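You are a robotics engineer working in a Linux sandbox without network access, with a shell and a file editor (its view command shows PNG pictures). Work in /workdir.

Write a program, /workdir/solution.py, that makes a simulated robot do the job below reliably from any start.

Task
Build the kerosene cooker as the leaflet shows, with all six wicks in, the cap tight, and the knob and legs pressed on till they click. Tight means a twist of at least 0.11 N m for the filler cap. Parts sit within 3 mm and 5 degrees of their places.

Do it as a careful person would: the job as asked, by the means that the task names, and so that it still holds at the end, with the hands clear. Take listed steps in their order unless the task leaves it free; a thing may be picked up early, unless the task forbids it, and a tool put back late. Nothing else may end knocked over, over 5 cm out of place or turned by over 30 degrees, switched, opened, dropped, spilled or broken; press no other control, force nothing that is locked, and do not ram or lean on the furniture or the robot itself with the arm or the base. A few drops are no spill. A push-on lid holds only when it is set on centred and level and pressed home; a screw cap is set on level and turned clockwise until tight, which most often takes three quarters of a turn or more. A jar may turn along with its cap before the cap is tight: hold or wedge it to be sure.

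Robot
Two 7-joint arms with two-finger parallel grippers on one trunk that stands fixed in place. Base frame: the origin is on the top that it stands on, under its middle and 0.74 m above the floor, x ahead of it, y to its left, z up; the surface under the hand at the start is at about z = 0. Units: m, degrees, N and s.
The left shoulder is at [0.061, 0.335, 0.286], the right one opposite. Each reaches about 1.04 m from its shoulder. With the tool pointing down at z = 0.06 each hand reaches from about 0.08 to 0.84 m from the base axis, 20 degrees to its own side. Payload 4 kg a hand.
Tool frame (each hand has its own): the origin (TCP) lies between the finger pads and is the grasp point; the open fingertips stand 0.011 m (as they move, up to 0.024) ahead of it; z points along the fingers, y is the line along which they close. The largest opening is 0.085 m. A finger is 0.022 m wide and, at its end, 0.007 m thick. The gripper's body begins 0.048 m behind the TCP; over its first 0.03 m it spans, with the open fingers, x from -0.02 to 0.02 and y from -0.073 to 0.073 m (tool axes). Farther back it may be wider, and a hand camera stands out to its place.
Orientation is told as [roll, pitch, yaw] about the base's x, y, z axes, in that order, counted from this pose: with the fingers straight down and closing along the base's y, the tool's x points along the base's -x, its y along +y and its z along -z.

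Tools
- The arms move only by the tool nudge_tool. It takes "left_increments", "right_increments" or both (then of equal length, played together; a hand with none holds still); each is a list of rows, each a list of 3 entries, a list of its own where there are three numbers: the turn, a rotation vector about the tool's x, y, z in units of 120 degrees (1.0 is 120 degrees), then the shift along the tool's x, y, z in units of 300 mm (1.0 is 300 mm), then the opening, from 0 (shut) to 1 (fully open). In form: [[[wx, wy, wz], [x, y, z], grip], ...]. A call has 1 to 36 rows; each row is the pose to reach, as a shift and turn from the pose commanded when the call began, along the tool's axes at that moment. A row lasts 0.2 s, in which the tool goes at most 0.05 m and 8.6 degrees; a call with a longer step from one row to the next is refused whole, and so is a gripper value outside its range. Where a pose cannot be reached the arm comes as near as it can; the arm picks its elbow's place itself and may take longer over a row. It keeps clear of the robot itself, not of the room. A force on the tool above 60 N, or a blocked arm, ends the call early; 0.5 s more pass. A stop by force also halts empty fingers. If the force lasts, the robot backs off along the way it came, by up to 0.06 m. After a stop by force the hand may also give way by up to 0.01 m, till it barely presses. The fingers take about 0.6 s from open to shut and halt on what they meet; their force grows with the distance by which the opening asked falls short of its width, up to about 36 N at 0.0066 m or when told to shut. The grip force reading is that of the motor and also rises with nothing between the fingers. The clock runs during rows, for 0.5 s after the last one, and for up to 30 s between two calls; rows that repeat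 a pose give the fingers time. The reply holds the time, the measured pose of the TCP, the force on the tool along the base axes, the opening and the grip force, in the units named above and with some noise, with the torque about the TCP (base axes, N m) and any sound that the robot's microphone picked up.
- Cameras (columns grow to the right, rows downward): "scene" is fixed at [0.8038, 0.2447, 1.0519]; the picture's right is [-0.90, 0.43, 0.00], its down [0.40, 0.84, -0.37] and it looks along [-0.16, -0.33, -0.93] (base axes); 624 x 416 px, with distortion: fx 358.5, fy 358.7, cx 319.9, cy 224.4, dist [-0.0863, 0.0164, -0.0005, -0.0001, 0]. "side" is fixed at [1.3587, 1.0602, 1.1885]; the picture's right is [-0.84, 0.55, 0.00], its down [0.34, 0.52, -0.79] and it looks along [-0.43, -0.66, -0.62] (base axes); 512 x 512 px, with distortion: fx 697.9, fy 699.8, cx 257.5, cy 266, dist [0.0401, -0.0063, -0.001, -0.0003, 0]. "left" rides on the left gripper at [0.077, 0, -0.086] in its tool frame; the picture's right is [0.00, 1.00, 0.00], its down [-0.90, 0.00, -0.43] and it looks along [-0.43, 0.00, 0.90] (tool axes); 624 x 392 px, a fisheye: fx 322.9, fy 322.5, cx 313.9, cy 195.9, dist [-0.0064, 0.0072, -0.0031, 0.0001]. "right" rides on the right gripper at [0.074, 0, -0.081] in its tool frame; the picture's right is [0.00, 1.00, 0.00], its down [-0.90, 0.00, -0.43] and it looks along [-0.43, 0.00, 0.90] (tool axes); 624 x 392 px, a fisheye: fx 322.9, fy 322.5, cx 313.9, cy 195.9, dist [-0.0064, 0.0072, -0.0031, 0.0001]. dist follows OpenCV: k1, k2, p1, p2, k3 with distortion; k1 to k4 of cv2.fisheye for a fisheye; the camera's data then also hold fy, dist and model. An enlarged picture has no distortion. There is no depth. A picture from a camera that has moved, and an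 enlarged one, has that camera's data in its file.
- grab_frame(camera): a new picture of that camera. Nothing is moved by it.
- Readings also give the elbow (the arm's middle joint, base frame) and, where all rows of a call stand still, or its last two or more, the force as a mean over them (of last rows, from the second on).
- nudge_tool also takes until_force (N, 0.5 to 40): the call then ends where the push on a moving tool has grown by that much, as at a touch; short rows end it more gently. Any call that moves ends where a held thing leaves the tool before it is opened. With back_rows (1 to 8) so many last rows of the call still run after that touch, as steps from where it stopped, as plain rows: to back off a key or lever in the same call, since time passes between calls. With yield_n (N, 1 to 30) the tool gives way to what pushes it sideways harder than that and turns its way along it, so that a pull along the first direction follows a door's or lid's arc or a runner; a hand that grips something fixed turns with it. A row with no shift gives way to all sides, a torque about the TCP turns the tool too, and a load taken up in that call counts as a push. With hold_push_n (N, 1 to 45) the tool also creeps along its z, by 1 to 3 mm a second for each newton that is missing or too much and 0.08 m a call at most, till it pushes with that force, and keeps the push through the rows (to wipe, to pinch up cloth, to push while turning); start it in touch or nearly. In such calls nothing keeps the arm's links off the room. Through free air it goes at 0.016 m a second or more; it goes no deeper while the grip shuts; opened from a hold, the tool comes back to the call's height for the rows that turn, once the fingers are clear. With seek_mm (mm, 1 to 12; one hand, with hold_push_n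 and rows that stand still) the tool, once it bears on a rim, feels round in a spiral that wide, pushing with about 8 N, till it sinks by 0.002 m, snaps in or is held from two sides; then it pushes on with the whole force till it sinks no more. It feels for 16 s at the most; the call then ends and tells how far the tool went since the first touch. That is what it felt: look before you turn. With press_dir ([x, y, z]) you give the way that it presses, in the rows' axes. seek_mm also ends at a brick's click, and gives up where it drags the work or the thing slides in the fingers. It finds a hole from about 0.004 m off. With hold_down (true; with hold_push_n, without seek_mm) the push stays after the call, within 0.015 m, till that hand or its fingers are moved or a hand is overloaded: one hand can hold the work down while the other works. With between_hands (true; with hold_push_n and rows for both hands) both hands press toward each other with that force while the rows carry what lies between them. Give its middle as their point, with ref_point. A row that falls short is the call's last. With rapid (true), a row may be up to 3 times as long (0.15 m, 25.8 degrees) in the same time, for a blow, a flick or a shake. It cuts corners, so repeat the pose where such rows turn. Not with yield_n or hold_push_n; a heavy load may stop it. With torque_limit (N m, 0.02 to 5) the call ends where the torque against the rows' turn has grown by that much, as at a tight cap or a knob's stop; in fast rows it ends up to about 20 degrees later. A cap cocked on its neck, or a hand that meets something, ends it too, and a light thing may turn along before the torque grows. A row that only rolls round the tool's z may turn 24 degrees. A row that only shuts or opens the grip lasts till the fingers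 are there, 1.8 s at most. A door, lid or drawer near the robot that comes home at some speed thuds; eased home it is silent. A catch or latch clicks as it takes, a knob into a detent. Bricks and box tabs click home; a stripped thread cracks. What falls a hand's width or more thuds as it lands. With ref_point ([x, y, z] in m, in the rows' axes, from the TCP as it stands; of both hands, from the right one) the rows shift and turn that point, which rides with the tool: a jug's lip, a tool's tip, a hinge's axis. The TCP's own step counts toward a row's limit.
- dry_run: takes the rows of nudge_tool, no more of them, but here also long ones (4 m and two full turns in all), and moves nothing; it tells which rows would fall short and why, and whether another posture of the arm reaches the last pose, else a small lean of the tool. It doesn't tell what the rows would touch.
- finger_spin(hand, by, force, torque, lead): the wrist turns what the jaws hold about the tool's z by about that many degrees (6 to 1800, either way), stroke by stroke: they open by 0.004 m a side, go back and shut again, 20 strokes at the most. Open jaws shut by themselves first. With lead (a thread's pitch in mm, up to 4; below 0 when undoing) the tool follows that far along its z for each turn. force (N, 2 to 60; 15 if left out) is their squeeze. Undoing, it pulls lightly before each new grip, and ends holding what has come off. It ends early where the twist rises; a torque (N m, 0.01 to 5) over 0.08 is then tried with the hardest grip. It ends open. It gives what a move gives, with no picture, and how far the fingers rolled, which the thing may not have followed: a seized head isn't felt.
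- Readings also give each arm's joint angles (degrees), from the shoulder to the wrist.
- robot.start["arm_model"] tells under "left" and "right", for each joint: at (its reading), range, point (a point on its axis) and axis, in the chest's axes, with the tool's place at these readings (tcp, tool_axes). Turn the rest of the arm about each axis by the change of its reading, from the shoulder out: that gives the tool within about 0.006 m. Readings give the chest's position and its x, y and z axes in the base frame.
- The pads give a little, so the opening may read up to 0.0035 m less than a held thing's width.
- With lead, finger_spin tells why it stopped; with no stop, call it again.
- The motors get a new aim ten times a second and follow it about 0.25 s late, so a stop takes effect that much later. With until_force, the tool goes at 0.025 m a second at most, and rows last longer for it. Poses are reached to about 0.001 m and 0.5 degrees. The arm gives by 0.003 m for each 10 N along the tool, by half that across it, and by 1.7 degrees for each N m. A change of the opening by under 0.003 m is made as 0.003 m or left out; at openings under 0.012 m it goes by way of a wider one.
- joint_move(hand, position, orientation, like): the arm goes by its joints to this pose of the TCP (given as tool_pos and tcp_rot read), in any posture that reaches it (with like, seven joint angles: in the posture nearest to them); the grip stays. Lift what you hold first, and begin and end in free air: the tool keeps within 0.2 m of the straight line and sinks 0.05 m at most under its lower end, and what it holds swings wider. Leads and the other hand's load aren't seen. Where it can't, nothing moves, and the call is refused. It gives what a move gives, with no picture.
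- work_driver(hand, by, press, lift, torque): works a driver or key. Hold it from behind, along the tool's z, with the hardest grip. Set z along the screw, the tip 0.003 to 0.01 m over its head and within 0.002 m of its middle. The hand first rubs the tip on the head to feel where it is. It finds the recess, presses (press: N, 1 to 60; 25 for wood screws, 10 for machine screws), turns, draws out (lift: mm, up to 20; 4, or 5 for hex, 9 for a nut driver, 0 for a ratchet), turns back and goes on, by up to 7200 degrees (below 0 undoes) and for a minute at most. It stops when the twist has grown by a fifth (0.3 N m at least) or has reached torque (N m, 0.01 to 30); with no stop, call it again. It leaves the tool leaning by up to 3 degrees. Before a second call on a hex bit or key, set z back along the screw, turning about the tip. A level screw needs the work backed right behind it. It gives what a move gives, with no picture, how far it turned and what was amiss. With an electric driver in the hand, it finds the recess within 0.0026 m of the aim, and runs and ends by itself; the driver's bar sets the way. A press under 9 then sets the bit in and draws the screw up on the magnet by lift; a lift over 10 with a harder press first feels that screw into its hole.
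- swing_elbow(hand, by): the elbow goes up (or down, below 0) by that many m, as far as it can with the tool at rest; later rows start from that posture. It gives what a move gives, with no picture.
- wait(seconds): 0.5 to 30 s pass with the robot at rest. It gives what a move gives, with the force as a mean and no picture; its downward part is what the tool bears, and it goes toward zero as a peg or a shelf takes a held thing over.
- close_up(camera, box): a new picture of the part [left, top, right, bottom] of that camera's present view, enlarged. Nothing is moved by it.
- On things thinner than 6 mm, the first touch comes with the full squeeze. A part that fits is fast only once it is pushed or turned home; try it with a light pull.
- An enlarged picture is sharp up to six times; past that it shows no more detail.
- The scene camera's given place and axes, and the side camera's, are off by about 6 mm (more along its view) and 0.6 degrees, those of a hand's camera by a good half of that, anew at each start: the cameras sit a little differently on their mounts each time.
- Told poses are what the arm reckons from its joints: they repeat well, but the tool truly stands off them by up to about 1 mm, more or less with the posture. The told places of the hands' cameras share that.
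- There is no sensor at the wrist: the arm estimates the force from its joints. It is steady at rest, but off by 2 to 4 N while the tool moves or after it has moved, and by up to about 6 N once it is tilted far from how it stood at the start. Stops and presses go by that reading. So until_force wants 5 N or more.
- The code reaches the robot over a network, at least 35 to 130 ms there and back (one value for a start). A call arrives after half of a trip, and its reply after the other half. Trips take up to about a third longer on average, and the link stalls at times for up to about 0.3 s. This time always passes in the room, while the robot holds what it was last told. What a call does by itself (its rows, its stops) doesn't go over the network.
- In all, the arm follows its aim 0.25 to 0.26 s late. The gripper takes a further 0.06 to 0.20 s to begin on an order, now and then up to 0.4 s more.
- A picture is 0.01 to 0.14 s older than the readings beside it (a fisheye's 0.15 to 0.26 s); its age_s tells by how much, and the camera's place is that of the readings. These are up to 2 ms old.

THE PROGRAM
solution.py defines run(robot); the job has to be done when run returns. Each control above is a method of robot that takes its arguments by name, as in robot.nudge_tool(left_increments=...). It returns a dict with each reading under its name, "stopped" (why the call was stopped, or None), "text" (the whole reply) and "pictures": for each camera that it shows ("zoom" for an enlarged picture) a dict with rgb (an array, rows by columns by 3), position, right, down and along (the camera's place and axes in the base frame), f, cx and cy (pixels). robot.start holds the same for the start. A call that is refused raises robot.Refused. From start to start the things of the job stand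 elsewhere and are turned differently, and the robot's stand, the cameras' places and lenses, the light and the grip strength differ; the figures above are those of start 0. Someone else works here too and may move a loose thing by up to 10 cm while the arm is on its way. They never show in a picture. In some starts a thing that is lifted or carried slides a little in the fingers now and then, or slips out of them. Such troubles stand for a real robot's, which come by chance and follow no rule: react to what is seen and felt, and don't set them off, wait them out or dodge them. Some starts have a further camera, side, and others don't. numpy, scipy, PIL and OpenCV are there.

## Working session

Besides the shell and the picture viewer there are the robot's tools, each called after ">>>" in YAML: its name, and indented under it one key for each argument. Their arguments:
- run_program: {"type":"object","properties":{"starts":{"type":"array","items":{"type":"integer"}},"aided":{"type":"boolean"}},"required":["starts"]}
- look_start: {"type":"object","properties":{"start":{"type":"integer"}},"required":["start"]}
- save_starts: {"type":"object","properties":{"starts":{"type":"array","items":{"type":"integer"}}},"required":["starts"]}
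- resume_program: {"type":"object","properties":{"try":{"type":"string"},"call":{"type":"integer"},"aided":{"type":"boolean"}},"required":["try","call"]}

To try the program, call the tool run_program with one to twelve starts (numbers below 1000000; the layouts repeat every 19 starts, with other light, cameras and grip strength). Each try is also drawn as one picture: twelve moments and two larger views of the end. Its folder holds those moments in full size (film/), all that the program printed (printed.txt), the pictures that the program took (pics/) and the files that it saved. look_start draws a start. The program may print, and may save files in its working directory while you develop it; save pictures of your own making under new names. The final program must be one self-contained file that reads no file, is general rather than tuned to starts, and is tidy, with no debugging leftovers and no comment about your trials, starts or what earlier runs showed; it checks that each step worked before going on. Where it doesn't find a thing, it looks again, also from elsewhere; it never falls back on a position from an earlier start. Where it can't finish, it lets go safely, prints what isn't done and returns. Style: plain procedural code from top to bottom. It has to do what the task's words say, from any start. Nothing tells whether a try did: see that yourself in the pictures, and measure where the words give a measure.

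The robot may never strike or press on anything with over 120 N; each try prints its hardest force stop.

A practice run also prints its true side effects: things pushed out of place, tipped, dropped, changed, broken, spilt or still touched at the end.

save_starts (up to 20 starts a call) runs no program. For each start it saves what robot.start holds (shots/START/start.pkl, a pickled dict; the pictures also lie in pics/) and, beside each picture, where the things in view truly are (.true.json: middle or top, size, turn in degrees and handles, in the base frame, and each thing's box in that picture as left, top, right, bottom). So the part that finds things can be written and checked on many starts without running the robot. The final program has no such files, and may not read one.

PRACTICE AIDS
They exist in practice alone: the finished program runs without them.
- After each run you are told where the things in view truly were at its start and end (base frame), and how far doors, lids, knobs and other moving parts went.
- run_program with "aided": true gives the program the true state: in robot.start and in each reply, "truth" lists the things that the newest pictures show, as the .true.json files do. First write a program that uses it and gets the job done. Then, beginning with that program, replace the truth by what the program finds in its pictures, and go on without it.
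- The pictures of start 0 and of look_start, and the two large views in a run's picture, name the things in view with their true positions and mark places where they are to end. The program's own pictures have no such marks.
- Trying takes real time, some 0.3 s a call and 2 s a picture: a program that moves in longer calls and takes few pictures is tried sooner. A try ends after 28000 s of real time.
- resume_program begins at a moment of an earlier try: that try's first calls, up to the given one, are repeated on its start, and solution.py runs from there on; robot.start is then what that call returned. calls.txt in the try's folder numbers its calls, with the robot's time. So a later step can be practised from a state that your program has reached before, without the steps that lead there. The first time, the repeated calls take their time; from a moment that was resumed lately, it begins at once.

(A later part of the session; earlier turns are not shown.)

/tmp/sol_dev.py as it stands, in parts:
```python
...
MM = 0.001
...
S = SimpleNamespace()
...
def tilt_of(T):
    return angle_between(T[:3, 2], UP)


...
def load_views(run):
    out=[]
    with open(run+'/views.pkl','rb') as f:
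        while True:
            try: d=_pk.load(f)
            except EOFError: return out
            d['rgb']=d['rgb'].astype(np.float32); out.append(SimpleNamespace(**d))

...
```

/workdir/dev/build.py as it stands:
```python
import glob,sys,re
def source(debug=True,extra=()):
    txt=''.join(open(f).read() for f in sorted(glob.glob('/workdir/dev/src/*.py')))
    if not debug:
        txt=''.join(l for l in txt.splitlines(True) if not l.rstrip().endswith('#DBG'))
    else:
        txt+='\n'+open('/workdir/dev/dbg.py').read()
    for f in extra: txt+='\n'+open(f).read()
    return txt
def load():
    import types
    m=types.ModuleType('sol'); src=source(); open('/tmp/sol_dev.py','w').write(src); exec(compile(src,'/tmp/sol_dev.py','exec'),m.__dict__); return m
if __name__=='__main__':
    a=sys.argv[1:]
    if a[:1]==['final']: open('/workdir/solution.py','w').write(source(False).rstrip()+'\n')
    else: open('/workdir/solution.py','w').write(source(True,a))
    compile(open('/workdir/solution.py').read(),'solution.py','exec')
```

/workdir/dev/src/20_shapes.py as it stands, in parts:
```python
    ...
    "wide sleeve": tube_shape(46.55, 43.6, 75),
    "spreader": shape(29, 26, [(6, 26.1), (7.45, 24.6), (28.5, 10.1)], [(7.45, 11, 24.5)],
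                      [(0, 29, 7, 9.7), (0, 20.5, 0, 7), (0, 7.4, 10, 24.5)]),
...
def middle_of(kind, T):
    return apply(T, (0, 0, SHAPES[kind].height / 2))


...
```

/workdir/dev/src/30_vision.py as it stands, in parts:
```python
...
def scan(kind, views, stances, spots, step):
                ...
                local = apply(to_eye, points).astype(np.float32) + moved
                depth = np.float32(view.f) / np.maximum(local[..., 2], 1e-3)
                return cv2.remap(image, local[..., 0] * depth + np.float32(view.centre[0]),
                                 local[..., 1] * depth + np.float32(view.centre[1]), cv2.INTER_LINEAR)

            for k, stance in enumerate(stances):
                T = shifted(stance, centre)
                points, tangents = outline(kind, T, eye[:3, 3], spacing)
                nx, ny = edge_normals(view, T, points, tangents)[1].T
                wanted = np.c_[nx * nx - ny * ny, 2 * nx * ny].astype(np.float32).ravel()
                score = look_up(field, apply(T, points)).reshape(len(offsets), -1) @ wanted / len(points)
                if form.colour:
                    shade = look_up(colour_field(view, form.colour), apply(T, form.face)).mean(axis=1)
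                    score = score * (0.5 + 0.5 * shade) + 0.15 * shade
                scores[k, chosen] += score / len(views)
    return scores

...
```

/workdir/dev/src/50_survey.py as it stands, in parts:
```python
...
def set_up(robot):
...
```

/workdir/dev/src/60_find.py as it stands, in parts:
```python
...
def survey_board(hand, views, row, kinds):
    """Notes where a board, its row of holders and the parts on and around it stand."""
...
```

>>> run_program:
  starts: [0,1,3,9,17,18,5,4]
  aided: true

```text
start 0: the program crashed; ended at 42 s after 18 calls; force stops 0; side effects: none; picture: runs/013_start0/film.png
truly, at the start (base frame, m): cooker tank middle [0.609, -0.059, 0.044], turned -110.0 degrees; wick middle [0.664, 0.151, 0.029], turned 86.0 degrees; wick middle [0.667, 0.191, 0.029], turned 86.0 degrees; wick middle [0.67, 0.231, 0.029], turned 86.0 degrees; wick middle [0.673, 0.271, 0.029], turned 86.0 degrees; wick middle [0.676, 0.311, 0.029], turned 86.0 degrees; wick middle [0.678, 0.351, 0.029], turned 86.0 degrees; small flame sleeve middle [0.668, -0.494, 0.042], turned 123.0 degrees; wide flame sleeve middle [0.556, -0.289, 0.047], turned 89.0 degrees; heat shield middle [0.548, -0.475, 0.059], turned 78.0 degrees; flame spreader middle [0.672, -0.368, 0.022], turned 89.0 degrees; pan ring middle [0.487, 0.218, 0.023], turned 174.0 degrees; filler cap middle [0.673, -0.254, 0.018], turned -152.0 degrees; wick knob middle [0.593, 0.34, 0.018], turned -119.0 degrees; cooker leg middle [0.448, -0.438, 0.07], turned 89.0 degrees; cooker leg middle [0.449, -0.368, 0.07], turned 89.0 degrees
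truly, at the end (base frame, m): cooker tank middle [0.609, -0.059, 0.044], turned -110.0 degrees; wick middle [0.664, 0.151, 0.029], turned 86.0 degrees; wick middle [0.667, 0.191, 0.029], turned 86.0 degrees; wick middle [0.67, 0.231, 0.029], turned 86.0 degrees; wick middle [0.673, 0.271, 0.029], turned 86.0 degrees; wick middle [0.676, 0.311, 0.029], turned 86.0 degrees; wick middle [0.678, 0.351, 0.029], turned 86.0 degrees; small flame sleeve middle [0.668, -0.494, 0.042], turned 123.0 degrees; wide flame sleeve middle [0.556, -0.289, 0.047], turned 89.0 degrees; heat shield middle [0.548, -0.475, 0.059], turned 78.0 degrees; flame spreader middle [0.672, -0.368, 0.022], turned 89.0 degrees; pan ring middle [0.487, 0.218, 0.023], turned 174.0 degrees; filler cap middle [0.673, -0.254, 0.018], turned -152.0 degrees; wick knob middle [0.593, 0.34, 0.018], turned -119.0 degrees; cooker leg middle [0.448, -0.438, 0.07], turned 89.0 degrees; cooker leg middle [0.449, -0.368, 0.07], turned 89.0 degrees
Traceback (most recent call last):
  File "solution.py", line 1698, in run
    survey()
    ~~~~~~^^
  File "solution.py", line 1688, in survey
    survey_board(hand, survey_views(hand, S.things[hand + " board"][1][:3, 3]), row, kinds)
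    ~~~~~~~~~~~~^^^^^^^^^^^^^^^^^^^^^^^^^^^^^^^^^^^^^^^^^^^^^^^^^^^^^^^^^^^^^^^^^^^^^^^^^^^
  File "solution.py", line 1115, in survey_board
    score, T = search(kind, kind, views, board[:2, 3], 0.26)[0]
               ~~~~~~^^^^^^^^^^^^^^^^^^^^^^^^^^^^^^^^^^^^^^^
  File "solution.py", line 1022, in search
    rough = best_ways(kind, views, spots, step, count)
  File "solution.py", line 997, in best_ways
    for score, T in best_matches(kind, views, stances, chosen, step, count, 0.02)]
                    ~~~~~~~~~~~~^^^^^^^^^^^^^^^^^^^^^^^^^^^^^^^^^^^^^^^^^^^^^^^^^
  File "solution.py", line 410, in best_matches
    scores = scan(kind, views, stances, spots, step)
  File "solution.py", line 400, in scan
    score = look_up(field, apply(T, points)).reshape(len(offsets), -1) @ wanted / len(points)
            ~~~~~~~^^^^^^^^^^^^^^^^^^^^^^^^^
  File "solution.py", line 392, in look_up
    return cv2.remap(image, local[..., 0] * depth + np.float32(view.centre[0]),
           ~~~~~~~~~^^^^^^^^^^^^^^^^^^^^^^^^^^^^^^^^^^^^^^^^^^^^^^^^^^^^^^^^^^^
cv2.error: OpenCV(4.12.0) /io/opencv/modules/imgproc/src/imgwarp.cpp:1703: error: (-215:Assertion failed) !_map1.empty() in function 'remap'

start 1: the program crashed; ended at 43 s after 17 calls; force stops 0; side effects: none; picture: runs/013_start1/film.png
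truly, at the start (base frame, m): cooker tank middle [0.54, 0.027, 0.044], turned 139.0 degrees; wick middle [0.458, 0.263, 0.029], turned 144.0 degrees; wick middle [0.426, 0.286, 0.029], turned 144.0 degrees; wick middle [0.393, 0.31, 0.029], turned 144.0 degrees; wick middle [0.361, 0.333, 0.029], turned 144.0 degrees; wick middle [0.328, 0.357, 0.029], turned 144.0 degrees; wick middle [0.296, 0.38, 0.029], turned 144.0 degrees; small flame sleeve middle [0.865, -0.166, 0.042], turned 29.0 degrees; wide flame sleeve middle [0.625, -0.158, 0.047], turned 112.0 degrees; heat shield middle [0.8, -0.294, 0.059], turned 123.0 degrees; flame spreader middle [0.819, -0.088, 0.02], turned 8.0 degrees; pan ring middle [0.303, 0.185, 0.023], turned 144.0 degrees; filler cap middle [0.684, -0.047, 0.018], turned 51.0 degrees; wick knob middle [0.119, 0.182, 0.018], turned -124.0 degrees; cooker leg middle [0.68, -0.338, 0.07], turned 135.0 degrees; cooker leg middle [0.631, -0.288, 0.07], turned 135.0 degrees
truly, at the end (base frame, m): cooker tank middle [0.54, 0.027, 0.044], turned 139.0 degrees; wick middle [0.458, 0.263, 0.029], turned 144.0 degrees; wick middle [0.426, 0.286, 0.029], turned 144.0 degrees; wick middle [0.393, 0.31, 0.029], turned 144.0 degrees; wick middle [0.361, 0.333, 0.029], turned 144.0 degrees; wick middle [0.328, 0.357, 0.029], turned 144.0 degrees; wick middle [0.296, 0.38, 0.029], turned 144.0 degrees; small flame sleeve middle [0.865, -0.166, 0.042], turned 29.0 degrees; wide flame sleeve middle [0.625, -0.158, 0.047], turned 112.0 degrees; heat shield middle [0.8, -0.294, 0.059], turned 123.0 degrees; flame spreader middle [0.819, -0.088, 0.02], turned 8.0 degrees; pan ring middle [0.303, 0.185, 0.023], turned 144.0 degrees; filler cap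 middle [0.684, -0.047, 0.018], turned 51.0 degrees; wick knob middle [0.119, 0.182, 0.018], turned -124.0 degrees; cooker leg middle [0.68, -0.338, 0.07], turned 135.0 degrees; cooker leg middle [0.631, -0.288, 0.07], turned 135.0 degrees
Traceback (most recent call last):
  File "solution.py", line 1698, in run
    survey()
    ~~~~~~^^
  File "solution.py", line 1688, in survey
    survey_board(hand, survey_views(hand, S.things[hand + " board"][1][:3, 3]), row, kinds)
    ~~~~~~~~~~~~^^^^^^^^^^^^^^^^^^^^^^^^^^^^^^^^^^^^^^^^^^^^^^^^^^^^^^^^^^^^^^^^^^^^^^^^^^^
  File "solution.py", line 1115, in survey_board
    score, T = search(kind, kind, views, board[:2, 3], 0.26)[0]
               ~~~~~~^^^^^^^^^^^^^^^^^^^^^^^^^^^^^^^^^^^^^^^
  File "solution.py", line 1022, in search
    rough = best_ways(kind, views, spots, step, count)
  File "solution.py", line 997, in best_ways
    for score, T in best_matches(kind, views, stances, chosen, step, count, 0.02)]
                    ~~~~~~~~~~~~^^^^^^^^^^^^^^^^^^^^^^^^^^^^^^^^^^^^^^^^^^^^^^^^^
  File "solution.py", line 410, in best_matches
    scores = scan(kind, views, stances, spots, step)
  File "solution.py", line 400, in scan
    score = look_up(field, apply(T, points)).reshape(len(offsets), -1) @ wanted / len(points)
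            ~~~~~~~^^^^^^^^^^^^^^^^^^^^^^^^^
  File "solution.py", line 392, in look_up
    return cv2.remap(image, local[..., 0] * depth + np.float32(view.centre[0]),
           ~~~~~~~~~^^^^^^^^^^^^^^^^^^^^^^^^^^^^^^^^^^^^^^^^^^^^^^^^^^^^^^^^^^^
cv2.error: OpenCV(4.12.0) /io/opencv/modules/imgproc/src/imgwarp.cpp:1703: error: (-215:Assertion failed) !_map1.empty() in function 'remap'

start 3: the program crashed; ended at 41 s after 17 calls; force stops 0; side effects: none; picture: runs/013_start3/film.png
truly, at the start (base frame, m): cooker tank middle [0.528, -0.078, 0.044], turned 92.0 degrees; wick middle [0.695, 0.144, 0.029], turned 87.0 degrees; wick middle [0.697, 0.184, 0.029], turned 87.0 degrees; wick middle [0.699, 0.224, 0.029], turned 87.0 degrees; wick middle [0.701, 0.264, 0.029], turned 87.0 degrees; wick middle [0.703, 0.304, 0.029], turned 87.0 degrees; wick middle [0.705, 0.344, 0.029], turned 87.0 degrees; small flame sleeve middle [0.66, -0.417, 0.042], turned 12.0 degrees; wide flame sleeve middle [0.552, -0.268, 0.047], turned 90.0 degrees; heat shield middle [0.546, -0.416, 0.059], turned 90.0 degrees; flame spreader middle [0.701, -0.332, 0.022], turned -77.0 degrees; pan ring middle [0.565, 0.197, 0.023], turned 113.0 degrees; filler cap middle [0.7, -0.263, 0.018], turned -111.0 degrees; wick knob middle [0.669, 0.368, 0.018], turned -150.0 degrees; cooker leg middle [0.446, -0.419, 0.07], turned 90.0 degrees; cooker leg middle [0.446, -0.349, 0.07], turned 90.0 degrees
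truly, at the end (base frame, m): cooker tank middle [0.528, -0.078, 0.044], turned 92.0 degrees; wick middle [0.695, 0.144, 0.029], turned 87.0 degrees; wick middle [0.697, 0.184, 0.029], turned 87.0 degrees; wick middle [0.699, 0.224, 0.029], turned 87.0 degrees; wick middle [0.701, 0.264, 0.029], turned 87.0 degrees; wick middle [0.703, 0.304, 0.029], turned 87.0 degrees; wick middle [0.705, 0.344, 0.029], turned 87.0 degrees; small flame sleeve middle [0.66, -0.417, 0.042], turned 12.0 degrees; wide flame sleeve middle [0.552, -0.268, 0.047], turned 90.0 degrees; heat shield middle [0.546, -0.416, 0.059], turned 90.0 degrees; flame spreader middle [0.701, -0.332, 0.022], turned -77.0 degrees; pan ring middle [0.565, 0.197, 0.023], turned 113.0 degrees; filler cap middle [0.7, -0.263, 0.018], turned -111.0 degrees; wick knob middle [0.669, 0.368, 0.018], turned -150.0 degrees; cooker leg middle [0.446, -0.419, 0.07], turned 90.0 degrees; cooker leg middle [0.446, -0.349, 0.07], turned 90.0 degrees
Traceback (most recent call last):
  File "solution.py", line 1698, in run
    survey()
    ~~~~~~^^
  File "solution.py", line 1688, in survey
    survey_board(hand, survey_views(hand, S.things[hand + " board"][1][:3, 3]), row, kinds)
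    ~~~~~~~~~~~~^^^^^^^^^^^^^^^^^^^^^^^^^^^^^^^^^^^^^^^^^^^^^^^^^^^^^^^^^^^^^^^^^^^^^^^^^^^
  File "solution.py", line 1115, in survey_board
    score, T = search(kind, kind, views, board[:2, 3], 0.26)[0]
               ~~~~~~^^^^^^^^^^^^^^^^^^^^^^^^^^^^^^^^^^^^^^^
  File "solution.py", line 1022, in search
    rough = best_ways(kind, views, spots, step, count)
  File "solution.py", line 997, in best_ways
    for score, T in best_matches(kind, views, stances, chosen, step, count, 0.02)]
                    ~~~~~~~~~~~~^^^^^^^^^^^^^^^^^^^^^^^^^^^^^^^^^^^^^^^^^^^^^^^^^
  File "solution.py", line 410, in best_matches
    scores = scan(kind, views, stances, spots, step)
  File "solution.py", line 400, in scan
    score = look_up(field, apply(T, points)).reshape(len(offsets), -1) @ wanted / len(points)
            ~~~~~~~^^^^^^^^^^^^^^^^^^^^^^^^^
  File "solution.py", line 392, in look_up
    return cv2.remap(image, local[..., 0] * depth + np.float32(view.centre[0]),
           ~~~~~~~~~^^^^^^^^^^^^^^^^^^^^^^^^^^^^^^^^^^^^^^^^^^^^^^^^^^^^^^^^^^^
cv2.error: OpenCV(4.12.0) /io/opencv/modules/imgproc/src/imgwarp.cpp:1703: error: (-215:Assertion failed) !_map1.empty() in function 'remap'

start 9: the program crashed; ended at 44 s after 18 calls; force stops 0; side effects: none; picture: runs/013_start9/film.png
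truly, at the start (base frame, m): cooker tank middle [0.476, -0.005, 0.044], turned 98.0 degrees; wick middle [0.619, 0.194, 0.029], turned 83.0 degrees; wick middle [0.623, 0.234, 0.029], turned 83.0 degrees; wick middle [0.628, 0.274, 0.029], turned 83.0 degrees; wick middle [0.633, 0.314, 0.029], turned 83.0 degrees; wick middle [0.637, 0.353, 0.029], turned 83.0 degrees; wick middle [0.642, 0.393, 0.029], turned 83.0 degrees; small flame sleeve middle [0.632, -0.427, 0.042], turned -148.0 degrees; wide flame sleeve middle [0.502, -0.241, 0.047], turned 94.0 degrees; heat shield middle [0.506, -0.389, 0.059], turned 94.0 degrees; flame spreader middle [0.624, -0.261, 0.022], turned -140.0 degrees; pan ring middle [0.401, 0.392, 0.023], turned -146.0 degrees; filler cap middle [0.406, -0.133, 0.009], turned 151.0 degrees; wick knob middle [0.602, 0.428, 0.018], turned -138.0 degrees; cooker leg middle [0.406, -0.397, 0.07], turned 94.0 degrees; cooker leg middle [0.402, -0.327, 0.07], turned 94.0 degrees
truly, at the end (base frame, m): cooker tank middle [0.476, -0.005, 0.044], turned 98.0 degrees; wick middle [0.619, 0.194, 0.029], turned 83.0 degrees; wick middle [0.623, 0.234, 0.029], turned 83.0 degrees; wick middle [0.628, 0.274, 0.029], turned 83.0 degrees; wick middle [0.633, 0.314, 0.029], turned 83.0 degrees; wick middle [0.637, 0.353, 0.029], turned 83.0 degrees; wick middle [0.642, 0.393, 0.029], turned 83.0 degrees; small flame sleeve middle [0.632, -0.427, 0.042], turned -148.0 degrees; wide flame sleeve middle [0.502, -0.241, 0.047], turned 94.0 degrees; heat shield middle [0.506, -0.389, 0.059], turned 94.0 degrees; flame spreader middle [0.624, -0.261, 0.022], turned -140.0 degrees; pan ring middle [0.401, 0.392, 0.023], turned -146.0 degrees; filler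 cap middle [0.406, -0.133, 0.009], turned 151.0 degrees; wick knob middle [0.602, 0.428, 0.018], turned -138.0 degrees; cooker leg middle [0.406, -0.397, 0.07], turned 94.0 degrees; cooker leg middle [0.402, -0.327, 0.07], turned 94.0 degrees
Traceback (most recent call last):
  File "solution.py", line 1698, in run
    survey()
    ~~~~~~^^
  File "solution.py", line 1688, in survey
    survey_board(hand, survey_views(hand, S.things[hand + " board"][1][:3, 3]), row, kinds)
    ~~~~~~~~~~~~^^^^^^^^^^^^^^^^^^^^^^^^^^^^^^^^^^^^^^^^^^^^^^^^^^^^^^^^^^^^^^^^^^^^^^^^^^^
  File "solution.py", line 1115, in survey_board
    score, T = search(kind, kind, views, board[:2, 3], 0.26)[0]
               ~~~~~~^^^^^^^^^^^^^^^^^^^^^^^^^^^^^^^^^^^^^^^
  File "solution.py", line 1022, in search
    rough = best_ways(kind, views, spots, step, count)
  File "solution.py", line 997, in best_ways
    for score, T in best_matches(kind, views, stances, chosen, step, count, 0.02)]
                    ~~~~~~~~~~~~^^^^^^^^^^^^^^^^^^^^^^^^^^^^^^^^^^^^^^^^^^^^^^^^^
  File "solution.py", line 410, in best_matches
    scores = scan(kind, views, stances, spots, step)
  File "solution.py", line 400, in scan
    score = look_up(field, apply(T, points)).reshape(len(offsets), -1) @ wanted / len(points)
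            ~~~~~~~^^^^^^^^^^^^^^^^^^^^^^^^^
  File "solution.py", line 392, in look_up
    return cv2.remap(image, local[..., 0] * depth + np.float32(view.centre[0]),
           ~~~~~~~~~^^^^^^^^^^^^^^^^^^^^^^^^^^^^^^^^^^^^^^^^^^^^^^^^^^^^^^^^^^^
cv2.error: OpenCV(4.12.0) /io/opencv/modules/imgproc/src/imgwarp.cpp:1703: error: (-215:Assertion failed) !_map1.empty() in function 'remap'

start 17: the program crashed; ended at 42 s after 17 calls; force stops 0; side effects: none; picture: runs/013_start17/film.png
truly, at the start (base frame, m): cooker tank middle [0.494, 0.045, 0.044], turned 88.0 degrees; wick middle [0.611, 0.257, 0.029], turned 87.0 degrees; wick middle [0.613, 0.297, 0.029], turned 87.0 degrees; wick middle [0.615, 0.337, 0.029], turned 87.0 degrees; wick middle [0.617, 0.377, 0.029], turned 87.0 degrees; wick middle [0.619, 0.417, 0.029], turned 87.0 degrees; wick middle [0.621, 0.457, 0.029], turned 87.0 degrees; small flame sleeve middle [0.663, -0.413, 0.025], turned -169.0 degrees; wide flame sleeve middle [0.484, -0.14, 0.047], turned -5.0 degrees; heat shield middle [0.524, -0.311, 0.059], turned 97.0 degrees; flame spreader middle [0.645, -0.209, 0.022], turned -138.0 degrees; pan ring middle [0.461, 0.345, 0.023], turned 87.0 degrees; filler cap middle [0.381, -0.074, 0.009], turned -66.0 degrees; wick knob middle [0.429, 0.47, 0.018], turned 150.0 degrees; cooker leg middle [0.425, -0.325, 0.07], turned 97.0 degrees; cooker leg middle [0.416, -0.256, 0.07], turned 97.0 degrees
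truly, at the end (base frame, m): cooker tank middle [0.494, 0.045, 0.044], turned 88.0 degrees; wick middle [0.611, 0.257, 0.029], turned 87.0 degrees; wick middle [0.613, 0.297, 0.029], turned 87.0 degrees; wick middle [0.615, 0.337, 0.029], turned 87.0 degrees; wick middle [0.617, 0.377, 0.029], turned 87.0 degrees; wick middle [0.619, 0.417, 0.029], turned 87.0 degrees; wick middle [0.621, 0.457, 0.029], turned 87.0 degrees; small flame sleeve middle [0.663, -0.413, 0.025], turned -169.0 degrees; wide flame sleeve middle [0.484, -0.14, 0.047], turned -5.0 degrees; heat shield middle [0.524, -0.311, 0.059], turned 97.0 degrees; flame spreader middle [0.645, -0.209, 0.022], turned -138.0 degrees; pan ring middle [0.461, 0.345, 0.023], turned 87.0 degrees; filler cap middle [0.381, -0.074, 0.009], turned -66.0 degrees; wick knob middle [0.429, 0.47, 0.018], turned 150.0 degrees; cooker leg middle [0.425, -0.325, 0.07], turned 97.0 degrees; cooker leg middle [0.416, -0.256, 0.07], turned 97.0 degrees
Traceback (most recent call last):
  File "solution.py", line 1698, in run
    survey()
    ~~~~~~^^
  File "solution.py", line 1688, in survey
    survey_board(hand, survey_views(hand, S.things[hand + " board"][1][:3, 3]), row, kinds)
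    ~~~~~~~~~~~~^^^^^^^^^^^^^^^^^^^^^^^^^^^^^^^^^^^^^^^^^^^^^^^^^^^^^^^^^^^^^^^^^^^^^^^^^^^
  File "solution.py", line 1115, in survey_board
    score, T = search(kind, kind, views, board[:2, 3], 0.26)[0]
               ~~~~~~^^^^^^^^^^^^^^^^^^^^^^^^^^^^^^^^^^^^^^^
  File "solution.py", line 1022, in search
    rough = best_ways(kind, views, spots, step, count)
  File "solution.py", line 997, in best_ways
    for score, T in best_matches(kind, views, stances, chosen, step, count, 0.02)]
                    ~~~~~~~~~~~~^^^^^^^^^^^^^^^^^^^^^^^^^^^^^^^^^^^^^^^^^^^^^^^^^
  File "solution.py", line 410, in best_matches
    scores = scan(kind, views, stances, spots, step)
  File "solution.py", line 400, in scan
    score = look_up(field, apply(T, points)).reshape(len(offsets), -1) @ wanted / len(points)
            ~~~~~~~^^^^^^^^^^^^^^^^^^^^^^^^^
  File "solution.py", line 392, in look_up
    return cv2.remap(image, local[..., 0] * depth + np.float32(view.centre[0]),
           ~~~~~~~~~^^^^^^^^^^^^^^^^^^^^^^^^^^^^^^^^^^^^^^^^^^^^^^^^^^^^^^^^^^^
cv2.error: OpenCV(4.12.0) /io/opencv/modules/imgproc/src/imgwarp.cpp:1703: error: (-215:Assertion failed) !_map1.empty() in function 'remap'

start 18: the program crashed; ended at 42 s after 18 calls; force stops 0; side effects: none; picture: runs/013_start18/film.png
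truly, at the start (base frame, m): cooker tank middle [0.556, 0.046, 0.044], turned -12.0 degrees; wick middle [0.667, 0.244, 0.029], turned 89.0 degrees; wick middle [0.668, 0.284, 0.029], turned 89.0 degrees; wick middle [0.669, 0.323, 0.029], turned 89.0 degrees; wick middle [0.67, 0.363, 0.029], turned 89.0 degrees; wick middle [0.671, 0.403, 0.029], turned 89.0 degrees; wick middle [0.672, 0.443, 0.029], turned 89.0 degrees; small flame sleeve middle [0.668, -0.426, 0.024], turned 179.0 degrees; wide flame sleeve middle [0.54, -0.161, 0.047], turned 88.0 degrees; heat shield middle [0.53, -0.309, 0.059], turned 88.0 degrees; flame spreader middle [0.675, -0.225, 0.022], turned -153.0 degrees; pan ring middle [0.495, 0.343, 0.023], turned -88.0 degrees; filler cap middle [0.7, -0.12, 0.018], turned -117.0 degrees; wick knob middle [0.639, 0.323, 0.018], turned 102.0 degrees; cooker leg middle [0.43, -0.308, 0.07], turned 88.0 degrees; cooker leg middle [0.432, -0.238, 0.07], turned 88.0 degrees
truly, at the end (base frame, m): cooker tank middle [0.556, 0.046, 0.044], turned -12.0 degrees; wick middle [0.667, 0.244, 0.029], turned 89.0 degrees; wick middle [0.668, 0.284, 0.029], turned 89.0 degrees; wick middle [0.669, 0.323, 0.029], turned 89.0 degrees; wick middle [0.67, 0.363, 0.029], turned 89.0 degrees; wick middle [0.671, 0.403, 0.029], turned 89.0 degrees; wick middle [0.672, 0.443, 0.029], turned 89.0 degrees; small flame sleeve middle [0.668, -0.426, 0.024], turned 179.0 degrees; wide flame sleeve middle [0.54, -0.161, 0.047], turned 88.0 degrees; heat shield middle [0.53, -0.309, 0.059], turned 88.0 degrees; flame spreader middle [0.675, -0.225, 0.022], turned -153.0 degrees; pan ring middle [0.495, 0.343, 0.023], turned -88.0 degrees; filler cap middle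 [0.7, -0.12, 0.018], turned -117.0 degrees; wick knob middle [0.639, 0.323, 0.018], turned 102.0 degrees; cooker leg middle [0.43, -0.308, 0.07], turned 88.0 degrees; cooker leg middle [0.432, -0.238, 0.07], turned 88.0 degrees
Traceback (most recent call last):
  File "solution.py", line 1698, in run
    survey()
    ~~~~~~^^
  File "solution.py", line 1688, in survey
    survey_board(hand, survey_views(hand, S.things[hand + " board"][1][:3, 3]), row, kinds)
    ~~~~~~~~~~~~^^^^^^^^^^^^^^^^^^^^^^^^^^^^^^^^^^^^^^^^^^^^^^^^^^^^^^^^^^^^^^^^^^^^^^^^^^^
  File "solution.py", line 1115, in survey_board
    score, T = search(kind, kind, views, board[:2, 3], 0.26)[0]
               ~~~~~~^^^^^^^^^^^^^^^^^^^^^^^^^^^^^^^^^^^^^^^
  File "solution.py", line 1022, in search
    rough = best_ways(kind, views, spots, step, count)
  File "solution.py", line 997, in best_ways
    for score, T in best_matches(kind, views, stances, chosen, step, count, 0.02)]
                    ~~~~~~~~~~~~^^^^^^^^^^^^^^^^^^^^^^^^^^^^^^^^^^^^^^^^^^^^^^^^^
  File "solution.py", line 410, in best_matches
    scores = scan(kind, views, stances, spots, step)
  File "solution.py", line 400, in scan
    score = look_up(field, apply(T, points)).reshape(len(offsets), -1) @ wanted / len(points)
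            ~~~~~~~^^^^^^^^^^^^^^^^^^^^^^^^^
  File "solution.py", line 392, in look_up
    return cv2.remap(image, local[..., 0] * depth + np.float32(view.centre[0]),
           ~~~~~~~~~^^^^^^^^^^^^^^^^^^^^^^^^^^^^^^^^^^^^^^^^^^^^^^^^^^^^^^^^^^^
cv2.error: OpenCV(4.12.0) /io/opencv/modules/imgproc/src/imgwarp.cpp:1703: error: (-215:Assertion failed) !_map1.empty() in function 'remap'

start 5: the program crashed; ended at 43 s after 18 calls; force stops 0; side effects: none; picture: runs/013_start5/film.png
truly, at the start (base frame, m): cooker tank middle [0.528, -0.06, 0.044], turned 92.0 degrees; wick middle [0.67, 0.161, 0.029], turned 92.0 degrees; wick middle [0.669, 0.201, 0.029], turned 92.0 degrees; wick middle [0.668, 0.241, 0.029], turned 92.0 degrees; wick middle [0.667, 0.281, 0.029], turned 92.0 degrees; wick middle [0.665, 0.321, 0.029], turned 92.0 degrees; wick middle [0.664, 0.361, 0.029], turned 92.0 degrees; small flame sleeve middle [0.456, -0.217, 0.042], turned 108.0 degrees; wide flame sleeve middle [0.547, -0.274, 0.047], turned 88.0 degrees; heat shield middle [0.572, -0.473, 0.059], turned 107.0 degrees; flame spreader middle [0.717, -0.344, 0.019], turned -3.0 degrees; pan ring middle [0.503, 0.202, 0.023], turned 14.0 degrees; filler cap middle [0.692, -0.259, 0.018], turned 124.0 degrees; wick knob middle [0.457, 0.368, 0.018], turned 135.0 degrees; cooker leg middle [0.436, -0.42, 0.07], turned 88.0 degrees; cooker leg middle [0.438, -0.351, 0.07], turned 88.0 degrees
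truly, at the end (base frame, m): cooker tank middle [0.528, -0.06, 0.044], turned 92.0 degrees; wick middle [0.67, 0.161, 0.029], turned 92.0 degrees; wick middle [0.669, 0.201, 0.029], turned 92.0 degrees; wick middle [0.668, 0.241, 0.029], turned 92.0 degrees; wick middle [0.667, 0.281, 0.029], turned 92.0 degrees; wick middle [0.665, 0.321, 0.029], turned 92.0 degrees; wick middle [0.664, 0.361, 0.029], turned 92.0 degrees; small flame sleeve middle [0.456, -0.217, 0.042], turned 108.0 degrees; wide flame sleeve middle [0.547, -0.274, 0.047], turned 88.0 degrees; heat shield middle [0.572, -0.473, 0.059], turned 107.0 degrees; flame spreader middle [0.717, -0.344, 0.019], turned -3.0 degrees; pan ring middle [0.503, 0.202, 0.023], turned 14.0 degrees; filler cap middle [0.692, -0.259, 0.018], turned 124.0 degrees; wick knob middle [0.457, 0.368, 0.018], turned 135.0 degrees; cooker leg middle [0.436, -0.42, 0.07], turned 88.0 degrees; cooker leg middle [0.438, -0.351, 0.07], turned 88.0 degrees
Traceback (most recent call last):
  File "solution.py", line 1698, in run
    survey()
    ~~~~~~^^
  File "solution.py", line 1688, in survey
    survey_board(hand, survey_views(hand, S.things[hand + " board"][1][:3, 3]), row, kinds)
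    ~~~~~~~~~~~~^^^^^^^^^^^^^^^^^^^^^^^^^^^^^^^^^^^^^^^^^^^^^^^^^^^^^^^^^^^^^^^^^^^^^^^^^^^
  File "solution.py", line 1115, in survey_board
    score, T = search(kind, kind, views, board[:2, 3], 0.26)[0]
               ~~~~~~^^^^^^^^^^^^^^^^^^^^^^^^^^^^^^^^^^^^^^^
  File "solution.py", line 1022, in search
    rough = best_ways(kind, views, spots, step, count)
  File "solution.py", line 997, in best_ways
    for score, T in best_matches(kind, views, stances, chosen, step, count, 0.02)]
                    ~~~~~~~~~~~~^^^^^^^^^^^^^^^^^^^^^^^^^^^^^^^^^^^^^^^^^^^^^^^^^
  File "solution.py", line 410, in best_matches
    scores = scan(kind, views, stances, spots, step)
  File "solution.py", line 400, in scan
    score = look_up(field, apply(T, points)).reshape(len(offsets), -1) @ wanted / len(points)
            ~~~~~~~^^^^^^^^^^^^^^^^^^^^^^^^^
  File "solution.py", line 392, in look_up
    return cv2.remap(image, local[..., 0] * depth + np.float32(view.centre[0]),
           ~~~~~~~~~^^^^^^^^^^^^^^^^^^^^^^^^^^^^^^^^^^^^^^^^^^^^^^^^^^^^^^^^^^^
cv2.error: OpenCV(4.12.0) /io/opencv/modules/imgproc/src/imgwarp.cpp:1703: error: (-215:Assertion failed) !_map1.empty() in function 'remap'

start 4: the program crashed; ended at 42 s after 18 calls; force stops 0; side effects: none; picture: runs/013_start4/film.png
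truly, at the start (base frame, m): cooker tank middle [0.521, -0.001, 0.044], turned -88.0 degrees; wick middle [0.66, 0.193, 0.029], turned 95.0 degrees; wick middle [0.657, 0.233, 0.029], turned 95.0 degrees; wick middle [0.654, 0.273, 0.029], turned 95.0 degrees; wick middle [0.651, 0.313, 0.029], turned 95.0 degrees; wick middle [0.648, 0.353, 0.029], turned 95.0 degrees; wick middle [0.644, 0.393, 0.029], turned 95.0 degrees; small flame sleeve middle [0.593, -0.454, 0.039], turned -111.0 degrees; wide flame sleeve middle [0.572, -0.189, 0.047], turned 160.0 degrees; heat shield middle [0.477, -0.422, 0.059], turned -173.0 degrees; flame spreader middle [0.641, -0.3, 0.022], turned 8.0 degrees; pan ring middle [0.477, 0.399, 0.023], turned -46.0 degrees; filler cap middle [0.669, -0.218, 0.014], turned 155.0 degrees; wick knob middle [0.642, 0.161, 0.018], turned 17.0 degrees; cooker leg middle [0.392, -0.37, 0.07], turned 90.0 degrees; cooker leg middle [0.392, -0.3, 0.07], turned 90.0 degrees
truly, at the end (base frame, m): cooker tank middle [0.521, -0.001, 0.044], turned -88.0 degrees; wick middle [0.66, 0.193, 0.029], turned 95.0 degrees; wick middle [0.657, 0.233, 0.029], turned 95.0 degrees; wick middle [0.654, 0.273, 0.029], turned 95.0 degrees; wick middle [0.651, 0.313, 0.029], turned 95.0 degrees; wick middle [0.648, 0.353, 0.029], turned 95.0 degrees; wick middle [0.644, 0.393, 0.029], turned 95.0 degrees; small flame sleeve middle [0.593, -0.454, 0.039], turned -111.0 degrees; wide flame sleeve middle [0.572, -0.189, 0.047], turned 160.0 degrees; heat shield middle [0.477, -0.422, 0.059], turned -173.0 degrees; flame spreader middle [0.641, -0.3, 0.022], turned 8.0 degrees; pan ring middle [0.477, 0.399, 0.023], turned -46.0 degrees; filler cap middle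 [0.669, -0.218, 0.014], turned 155.0 degrees; wick knob middle [0.642, 0.161, 0.018], turned 17.0 degrees; cooker leg middle [0.392, -0.37, 0.07], turned 90.0 degrees; cooker leg middle [0.392, -0.3, 0.07], turned 90.0 degrees
Traceback (most recent call last):
  File "solution.py", line 1698, in run
    survey()
    ~~~~~~^^
  File "solution.py", line 1688, in survey
    survey_board(hand, survey_views(hand, S.things[hand + " board"][1][:3, 3]), row, kinds)
    ~~~~~~~~~~~~^^^^^^^^^^^^^^^^^^^^^^^^^^^^^^^^^^^^^^^^^^^^^^^^^^^^^^^^^^^^^^^^^^^^^^^^^^^
  File "solution.py", line 1115, in survey_board
    score, T = search(kind, kind, views, board[:2, 3], 0.26)[0]
               ~~~~~~^^^^^^^^^^^^^^^^^^^^^^^^^^^^^^^^^^^^^^^
  File "solution.py", line 1022, in search
    rough = best_ways(kind, views, spots, step, count)
  File "solution.py", line 997, in best_ways
    for score, T in best_matches(kind, views, stances, chosen, step, count, 0.02)]
                    ~~~~~~~~~~~~^^^^^^^^^^^^^^^^^^^^^^^^^^^^^^^^^^^^^^^^^^^^^^^^^
  File "solution.py", line 410, in best_matches
    scores = scan(kind, views, stances, spots, step)
  File "solution.py", line 400, in scan
    score = look_up(field, apply(T, points)).reshape(len(offsets), -1) @ wanted / len(points)
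            ~~~~~~~^^^^^^^^^^^^^^^^^^^^^^^^^
  File "solution.py", line 392, in look_up
    return cv2.remap(image, local[..., 0] * depth + np.float32(view.centre[0]),
           ~~~~~~~~~^^^^^^^^^^^^^^^^^^^^^^^^^^^^^^^^^^^^^^^^^^^^^^^^^^^^^^^^^^^
cv2.error: OpenCV(4.12.0) /io/opencv/modules/imgproc/src/imgwarp.cpp:1703: error: (-215:Assertion failed) !_map1.empty() in function 'remap'
```

```bash
cd /workdir/dev; python3 - <<'E'
def sub(p,a,b):
    s=open(p).read(); assert s.count(a)==1,(p,a,s.count(a)); open(p,'w').write(s.replace(a,b))
sub('src/20_shapes.py','[(6, 26.1), (7.45, 24.6), (28.5, 10.1)]','[(6, 26.1), (7.45, 24.6), (28.5, 10.1), (28.9, 7.3), (20.5, 0)]')
sub('src/30_vision.py','''                nx, ny = edge_normals''','''                if len(points) < 4:
                    continue
                nx, ny = edge_normals''')
E
cat > t21.py <<'E'
import build,sys,time,pickle; M=build.load(); globals().update(M.__dict__)
TN={'knob':'wick knob','cap':'filler cap','ring':'pan ring','spreader':'flame spreader','small sleeve':'small flame sleeve','wide sleeve':'wide flame sleeve','shield':'heat shield'}
log=[]; M.note=lambda *a: log.append(a)
for r in sys.argv[1:]:
    n=int(r.split('start')[1]); st=pickle.load(open('/workdir/shots/%d/start.pkl'%(n%19),'rb'))
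    set_up(SimpleNamespace(start=st)); del S.robot
    V=load_views('/workdir/runs/'+r); L=V[min(12,len(V)-1)]; S.things={k:v for k,v in V[5].things.items() if k in('tank','left board','right board','leaflet')}; S.mount_error=L.mount_error
    out=[]; log.clear()
    for vs in (V[5:7],V[11:13]):
        if len(vs)<2: continue
        hand=vs[0].camera; row,kinds={'left':('wick',['ring','knob']),'right':('leg',['shield','wide sleeve','small sleeve','spreader','cap'])}[hand]
        survey_board(hand,vs,row,kinds)
        tr={t['name']:t for v in vs for t in v.truth or []}
        for k in kinds:
            sc=[a[1] for a in log if a[0]==k][0]; t=tr.get(TN[k])
            if k not in S.things: out.append('%s MISSING %.2f'%(k,sc)); continue
            T=S.things[k][1]; out.append('%s %.2f %s t%.0f/%s'%(k[:3],sc,'%.0f'%(np.linalg.norm(middle_of(k,T)-t['centre'])/MM) if t else '?',tilt_of(T),t and t['tilt']))
    print(r,' | '.join(out),flush=True)
E
(python3 t21.py 013_start{0,1,3,9} 007_start1 009_start13 > /tmp/o1 2>&1 & python3 t21.py 013_start{17,18,5,4} 009_start15 > /tmp/o2 2>&1; wait); cat /tmp/o1 /tmp/o2
```

```text
013_start0 shi 0.82 0 t0/0 | wid 0.70 0 t0/0 | sma 0.68 1 t0/0 | spr 0.67 0 t0/0 | cap 0.90 1 t0/0
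013_start1 shi 0.89 1 t0/0 | wid 0.70 2 t0/0 | sma 0.76 2 t0/0 | spr 0.46 3 t21/28 | cap 0.81 2 t0/0
013_start3 shi 0.85 0 t0/0 | wid 0.76 1 t0/0 | sma 0.77 1 t0/0 | spr 0.70 1 t0/0 | cap 0.91 1 t0/0
013_start9 shi 0.87 1 t0/0 | wid 0.79 2 t0/0 | sma 0.74 2 t0/0 | spr 0.70 3 t0/0 | cap 0.88 2 t180/180
007_start1 rin 0.55 9 t0/0 | kno 0.81 1 t0/0 | shi 0.86 1 t0/0 | wid 0.72 2 t0/0 | sma 0.76 1 t0/0 | spr 0.44 3 t19/28 | cap 0.91 3 t0/0
009_start13 rin 0.67 8 t0/0 | kno 0.62 1 t90/90 | shi 0.77 1 t0/0 | wid 0.73 1 t0/0 | sma 0.73 1 t0/0 | spr 0.52 1 t21/22 | cap 0.92 2 t0/0
013_start17 shi 0.83 1 t0/0 | wid 0.75 1 t0/0 | sma 0.56 1 t90/90 | spr 0.63 1 t0/0 | cap 0.82 1 t180/180
013_start18 shi 0.81 1 t0/0 | wid 0.73 1 t0/0 | sma 0.56 1 t90/90 | spr 0.66 1 t0/0 | cap 0.89 2 t0/0
013_start5 shi 0.74 0 t0/0 | wid 0.64 2 t0/0 | sma 0.64 3 t0/0 | spr 0.44 5 t18/22 | cap 0.79 4 t0/0
013_start4 shi 0.80 1 t0/0 | wid 0.70 1 t0/0 | sma 0.50 2 t19/18 | spr 0.66 0 t0/0 | cap 0.84 1 t25/28
009_start15 rin 0.58 9 t0/0 | kno 0.88 1 t0/0 | shi 0.86 2 t0/0 | wid 0.77 2 t0/0 | sma 0.74 3 t0/0 | spr 0.53 3 t25/26 | cap 0.85 3 t26/30
```

```bash
cd /workdir && wc -l dev/src/*.py && ls dev && ls runs 2>/dev/null | head -30; ls
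```

```text
  102 dev/src/10_head.py
  183 dev/src/20_shapes.py
  200 dev/src/30_vision.py
  301 dev/src/40_arms.py
  140 dev/src/50_survey.py
  196 dev/src/60_find.py
  113 dev/src/70_grips.py
  475 dev/src/80_work.py
 1710 total
build.py
dbg.py
e1.py
e2.py
e3.py
e4.py
e5.py
e6.py
e7.py
fit0.py
kin0.py
lib0.py
mont.py
moved.py
show.py
src
t1.py
t10.py
t11.py
t12.py
t13.py
t14.py
t15.py
t16.py
t17.py
t18.py
t19.py
t2.py
t20.py
t21.py
t3.py
t4.py
t5.py
t6.py
t7.py
t8.py
t9.py
things_1.pkl
things_11.pkl
things_12.pkl
things_13.pkl
things_15.pkl
things_17.pkl
things_2.pkl
things_9.pkl
002_start8
003_start17
004_start8
005_start8
006_start8
007_start1
007_start17
008_start0
009_start11
009_start12
009_start13
009_start15
009_start2
009_start9
010_start3
010_start8
011_start0
011_start12
011_start2
011_start3
012_start2
013_start0
013_start1
013_start17
013_start18
013_start3
013_start4
013_start5
013_start9
dev
pics
runs
shots
solution.py
start0
tools_truth.py
```

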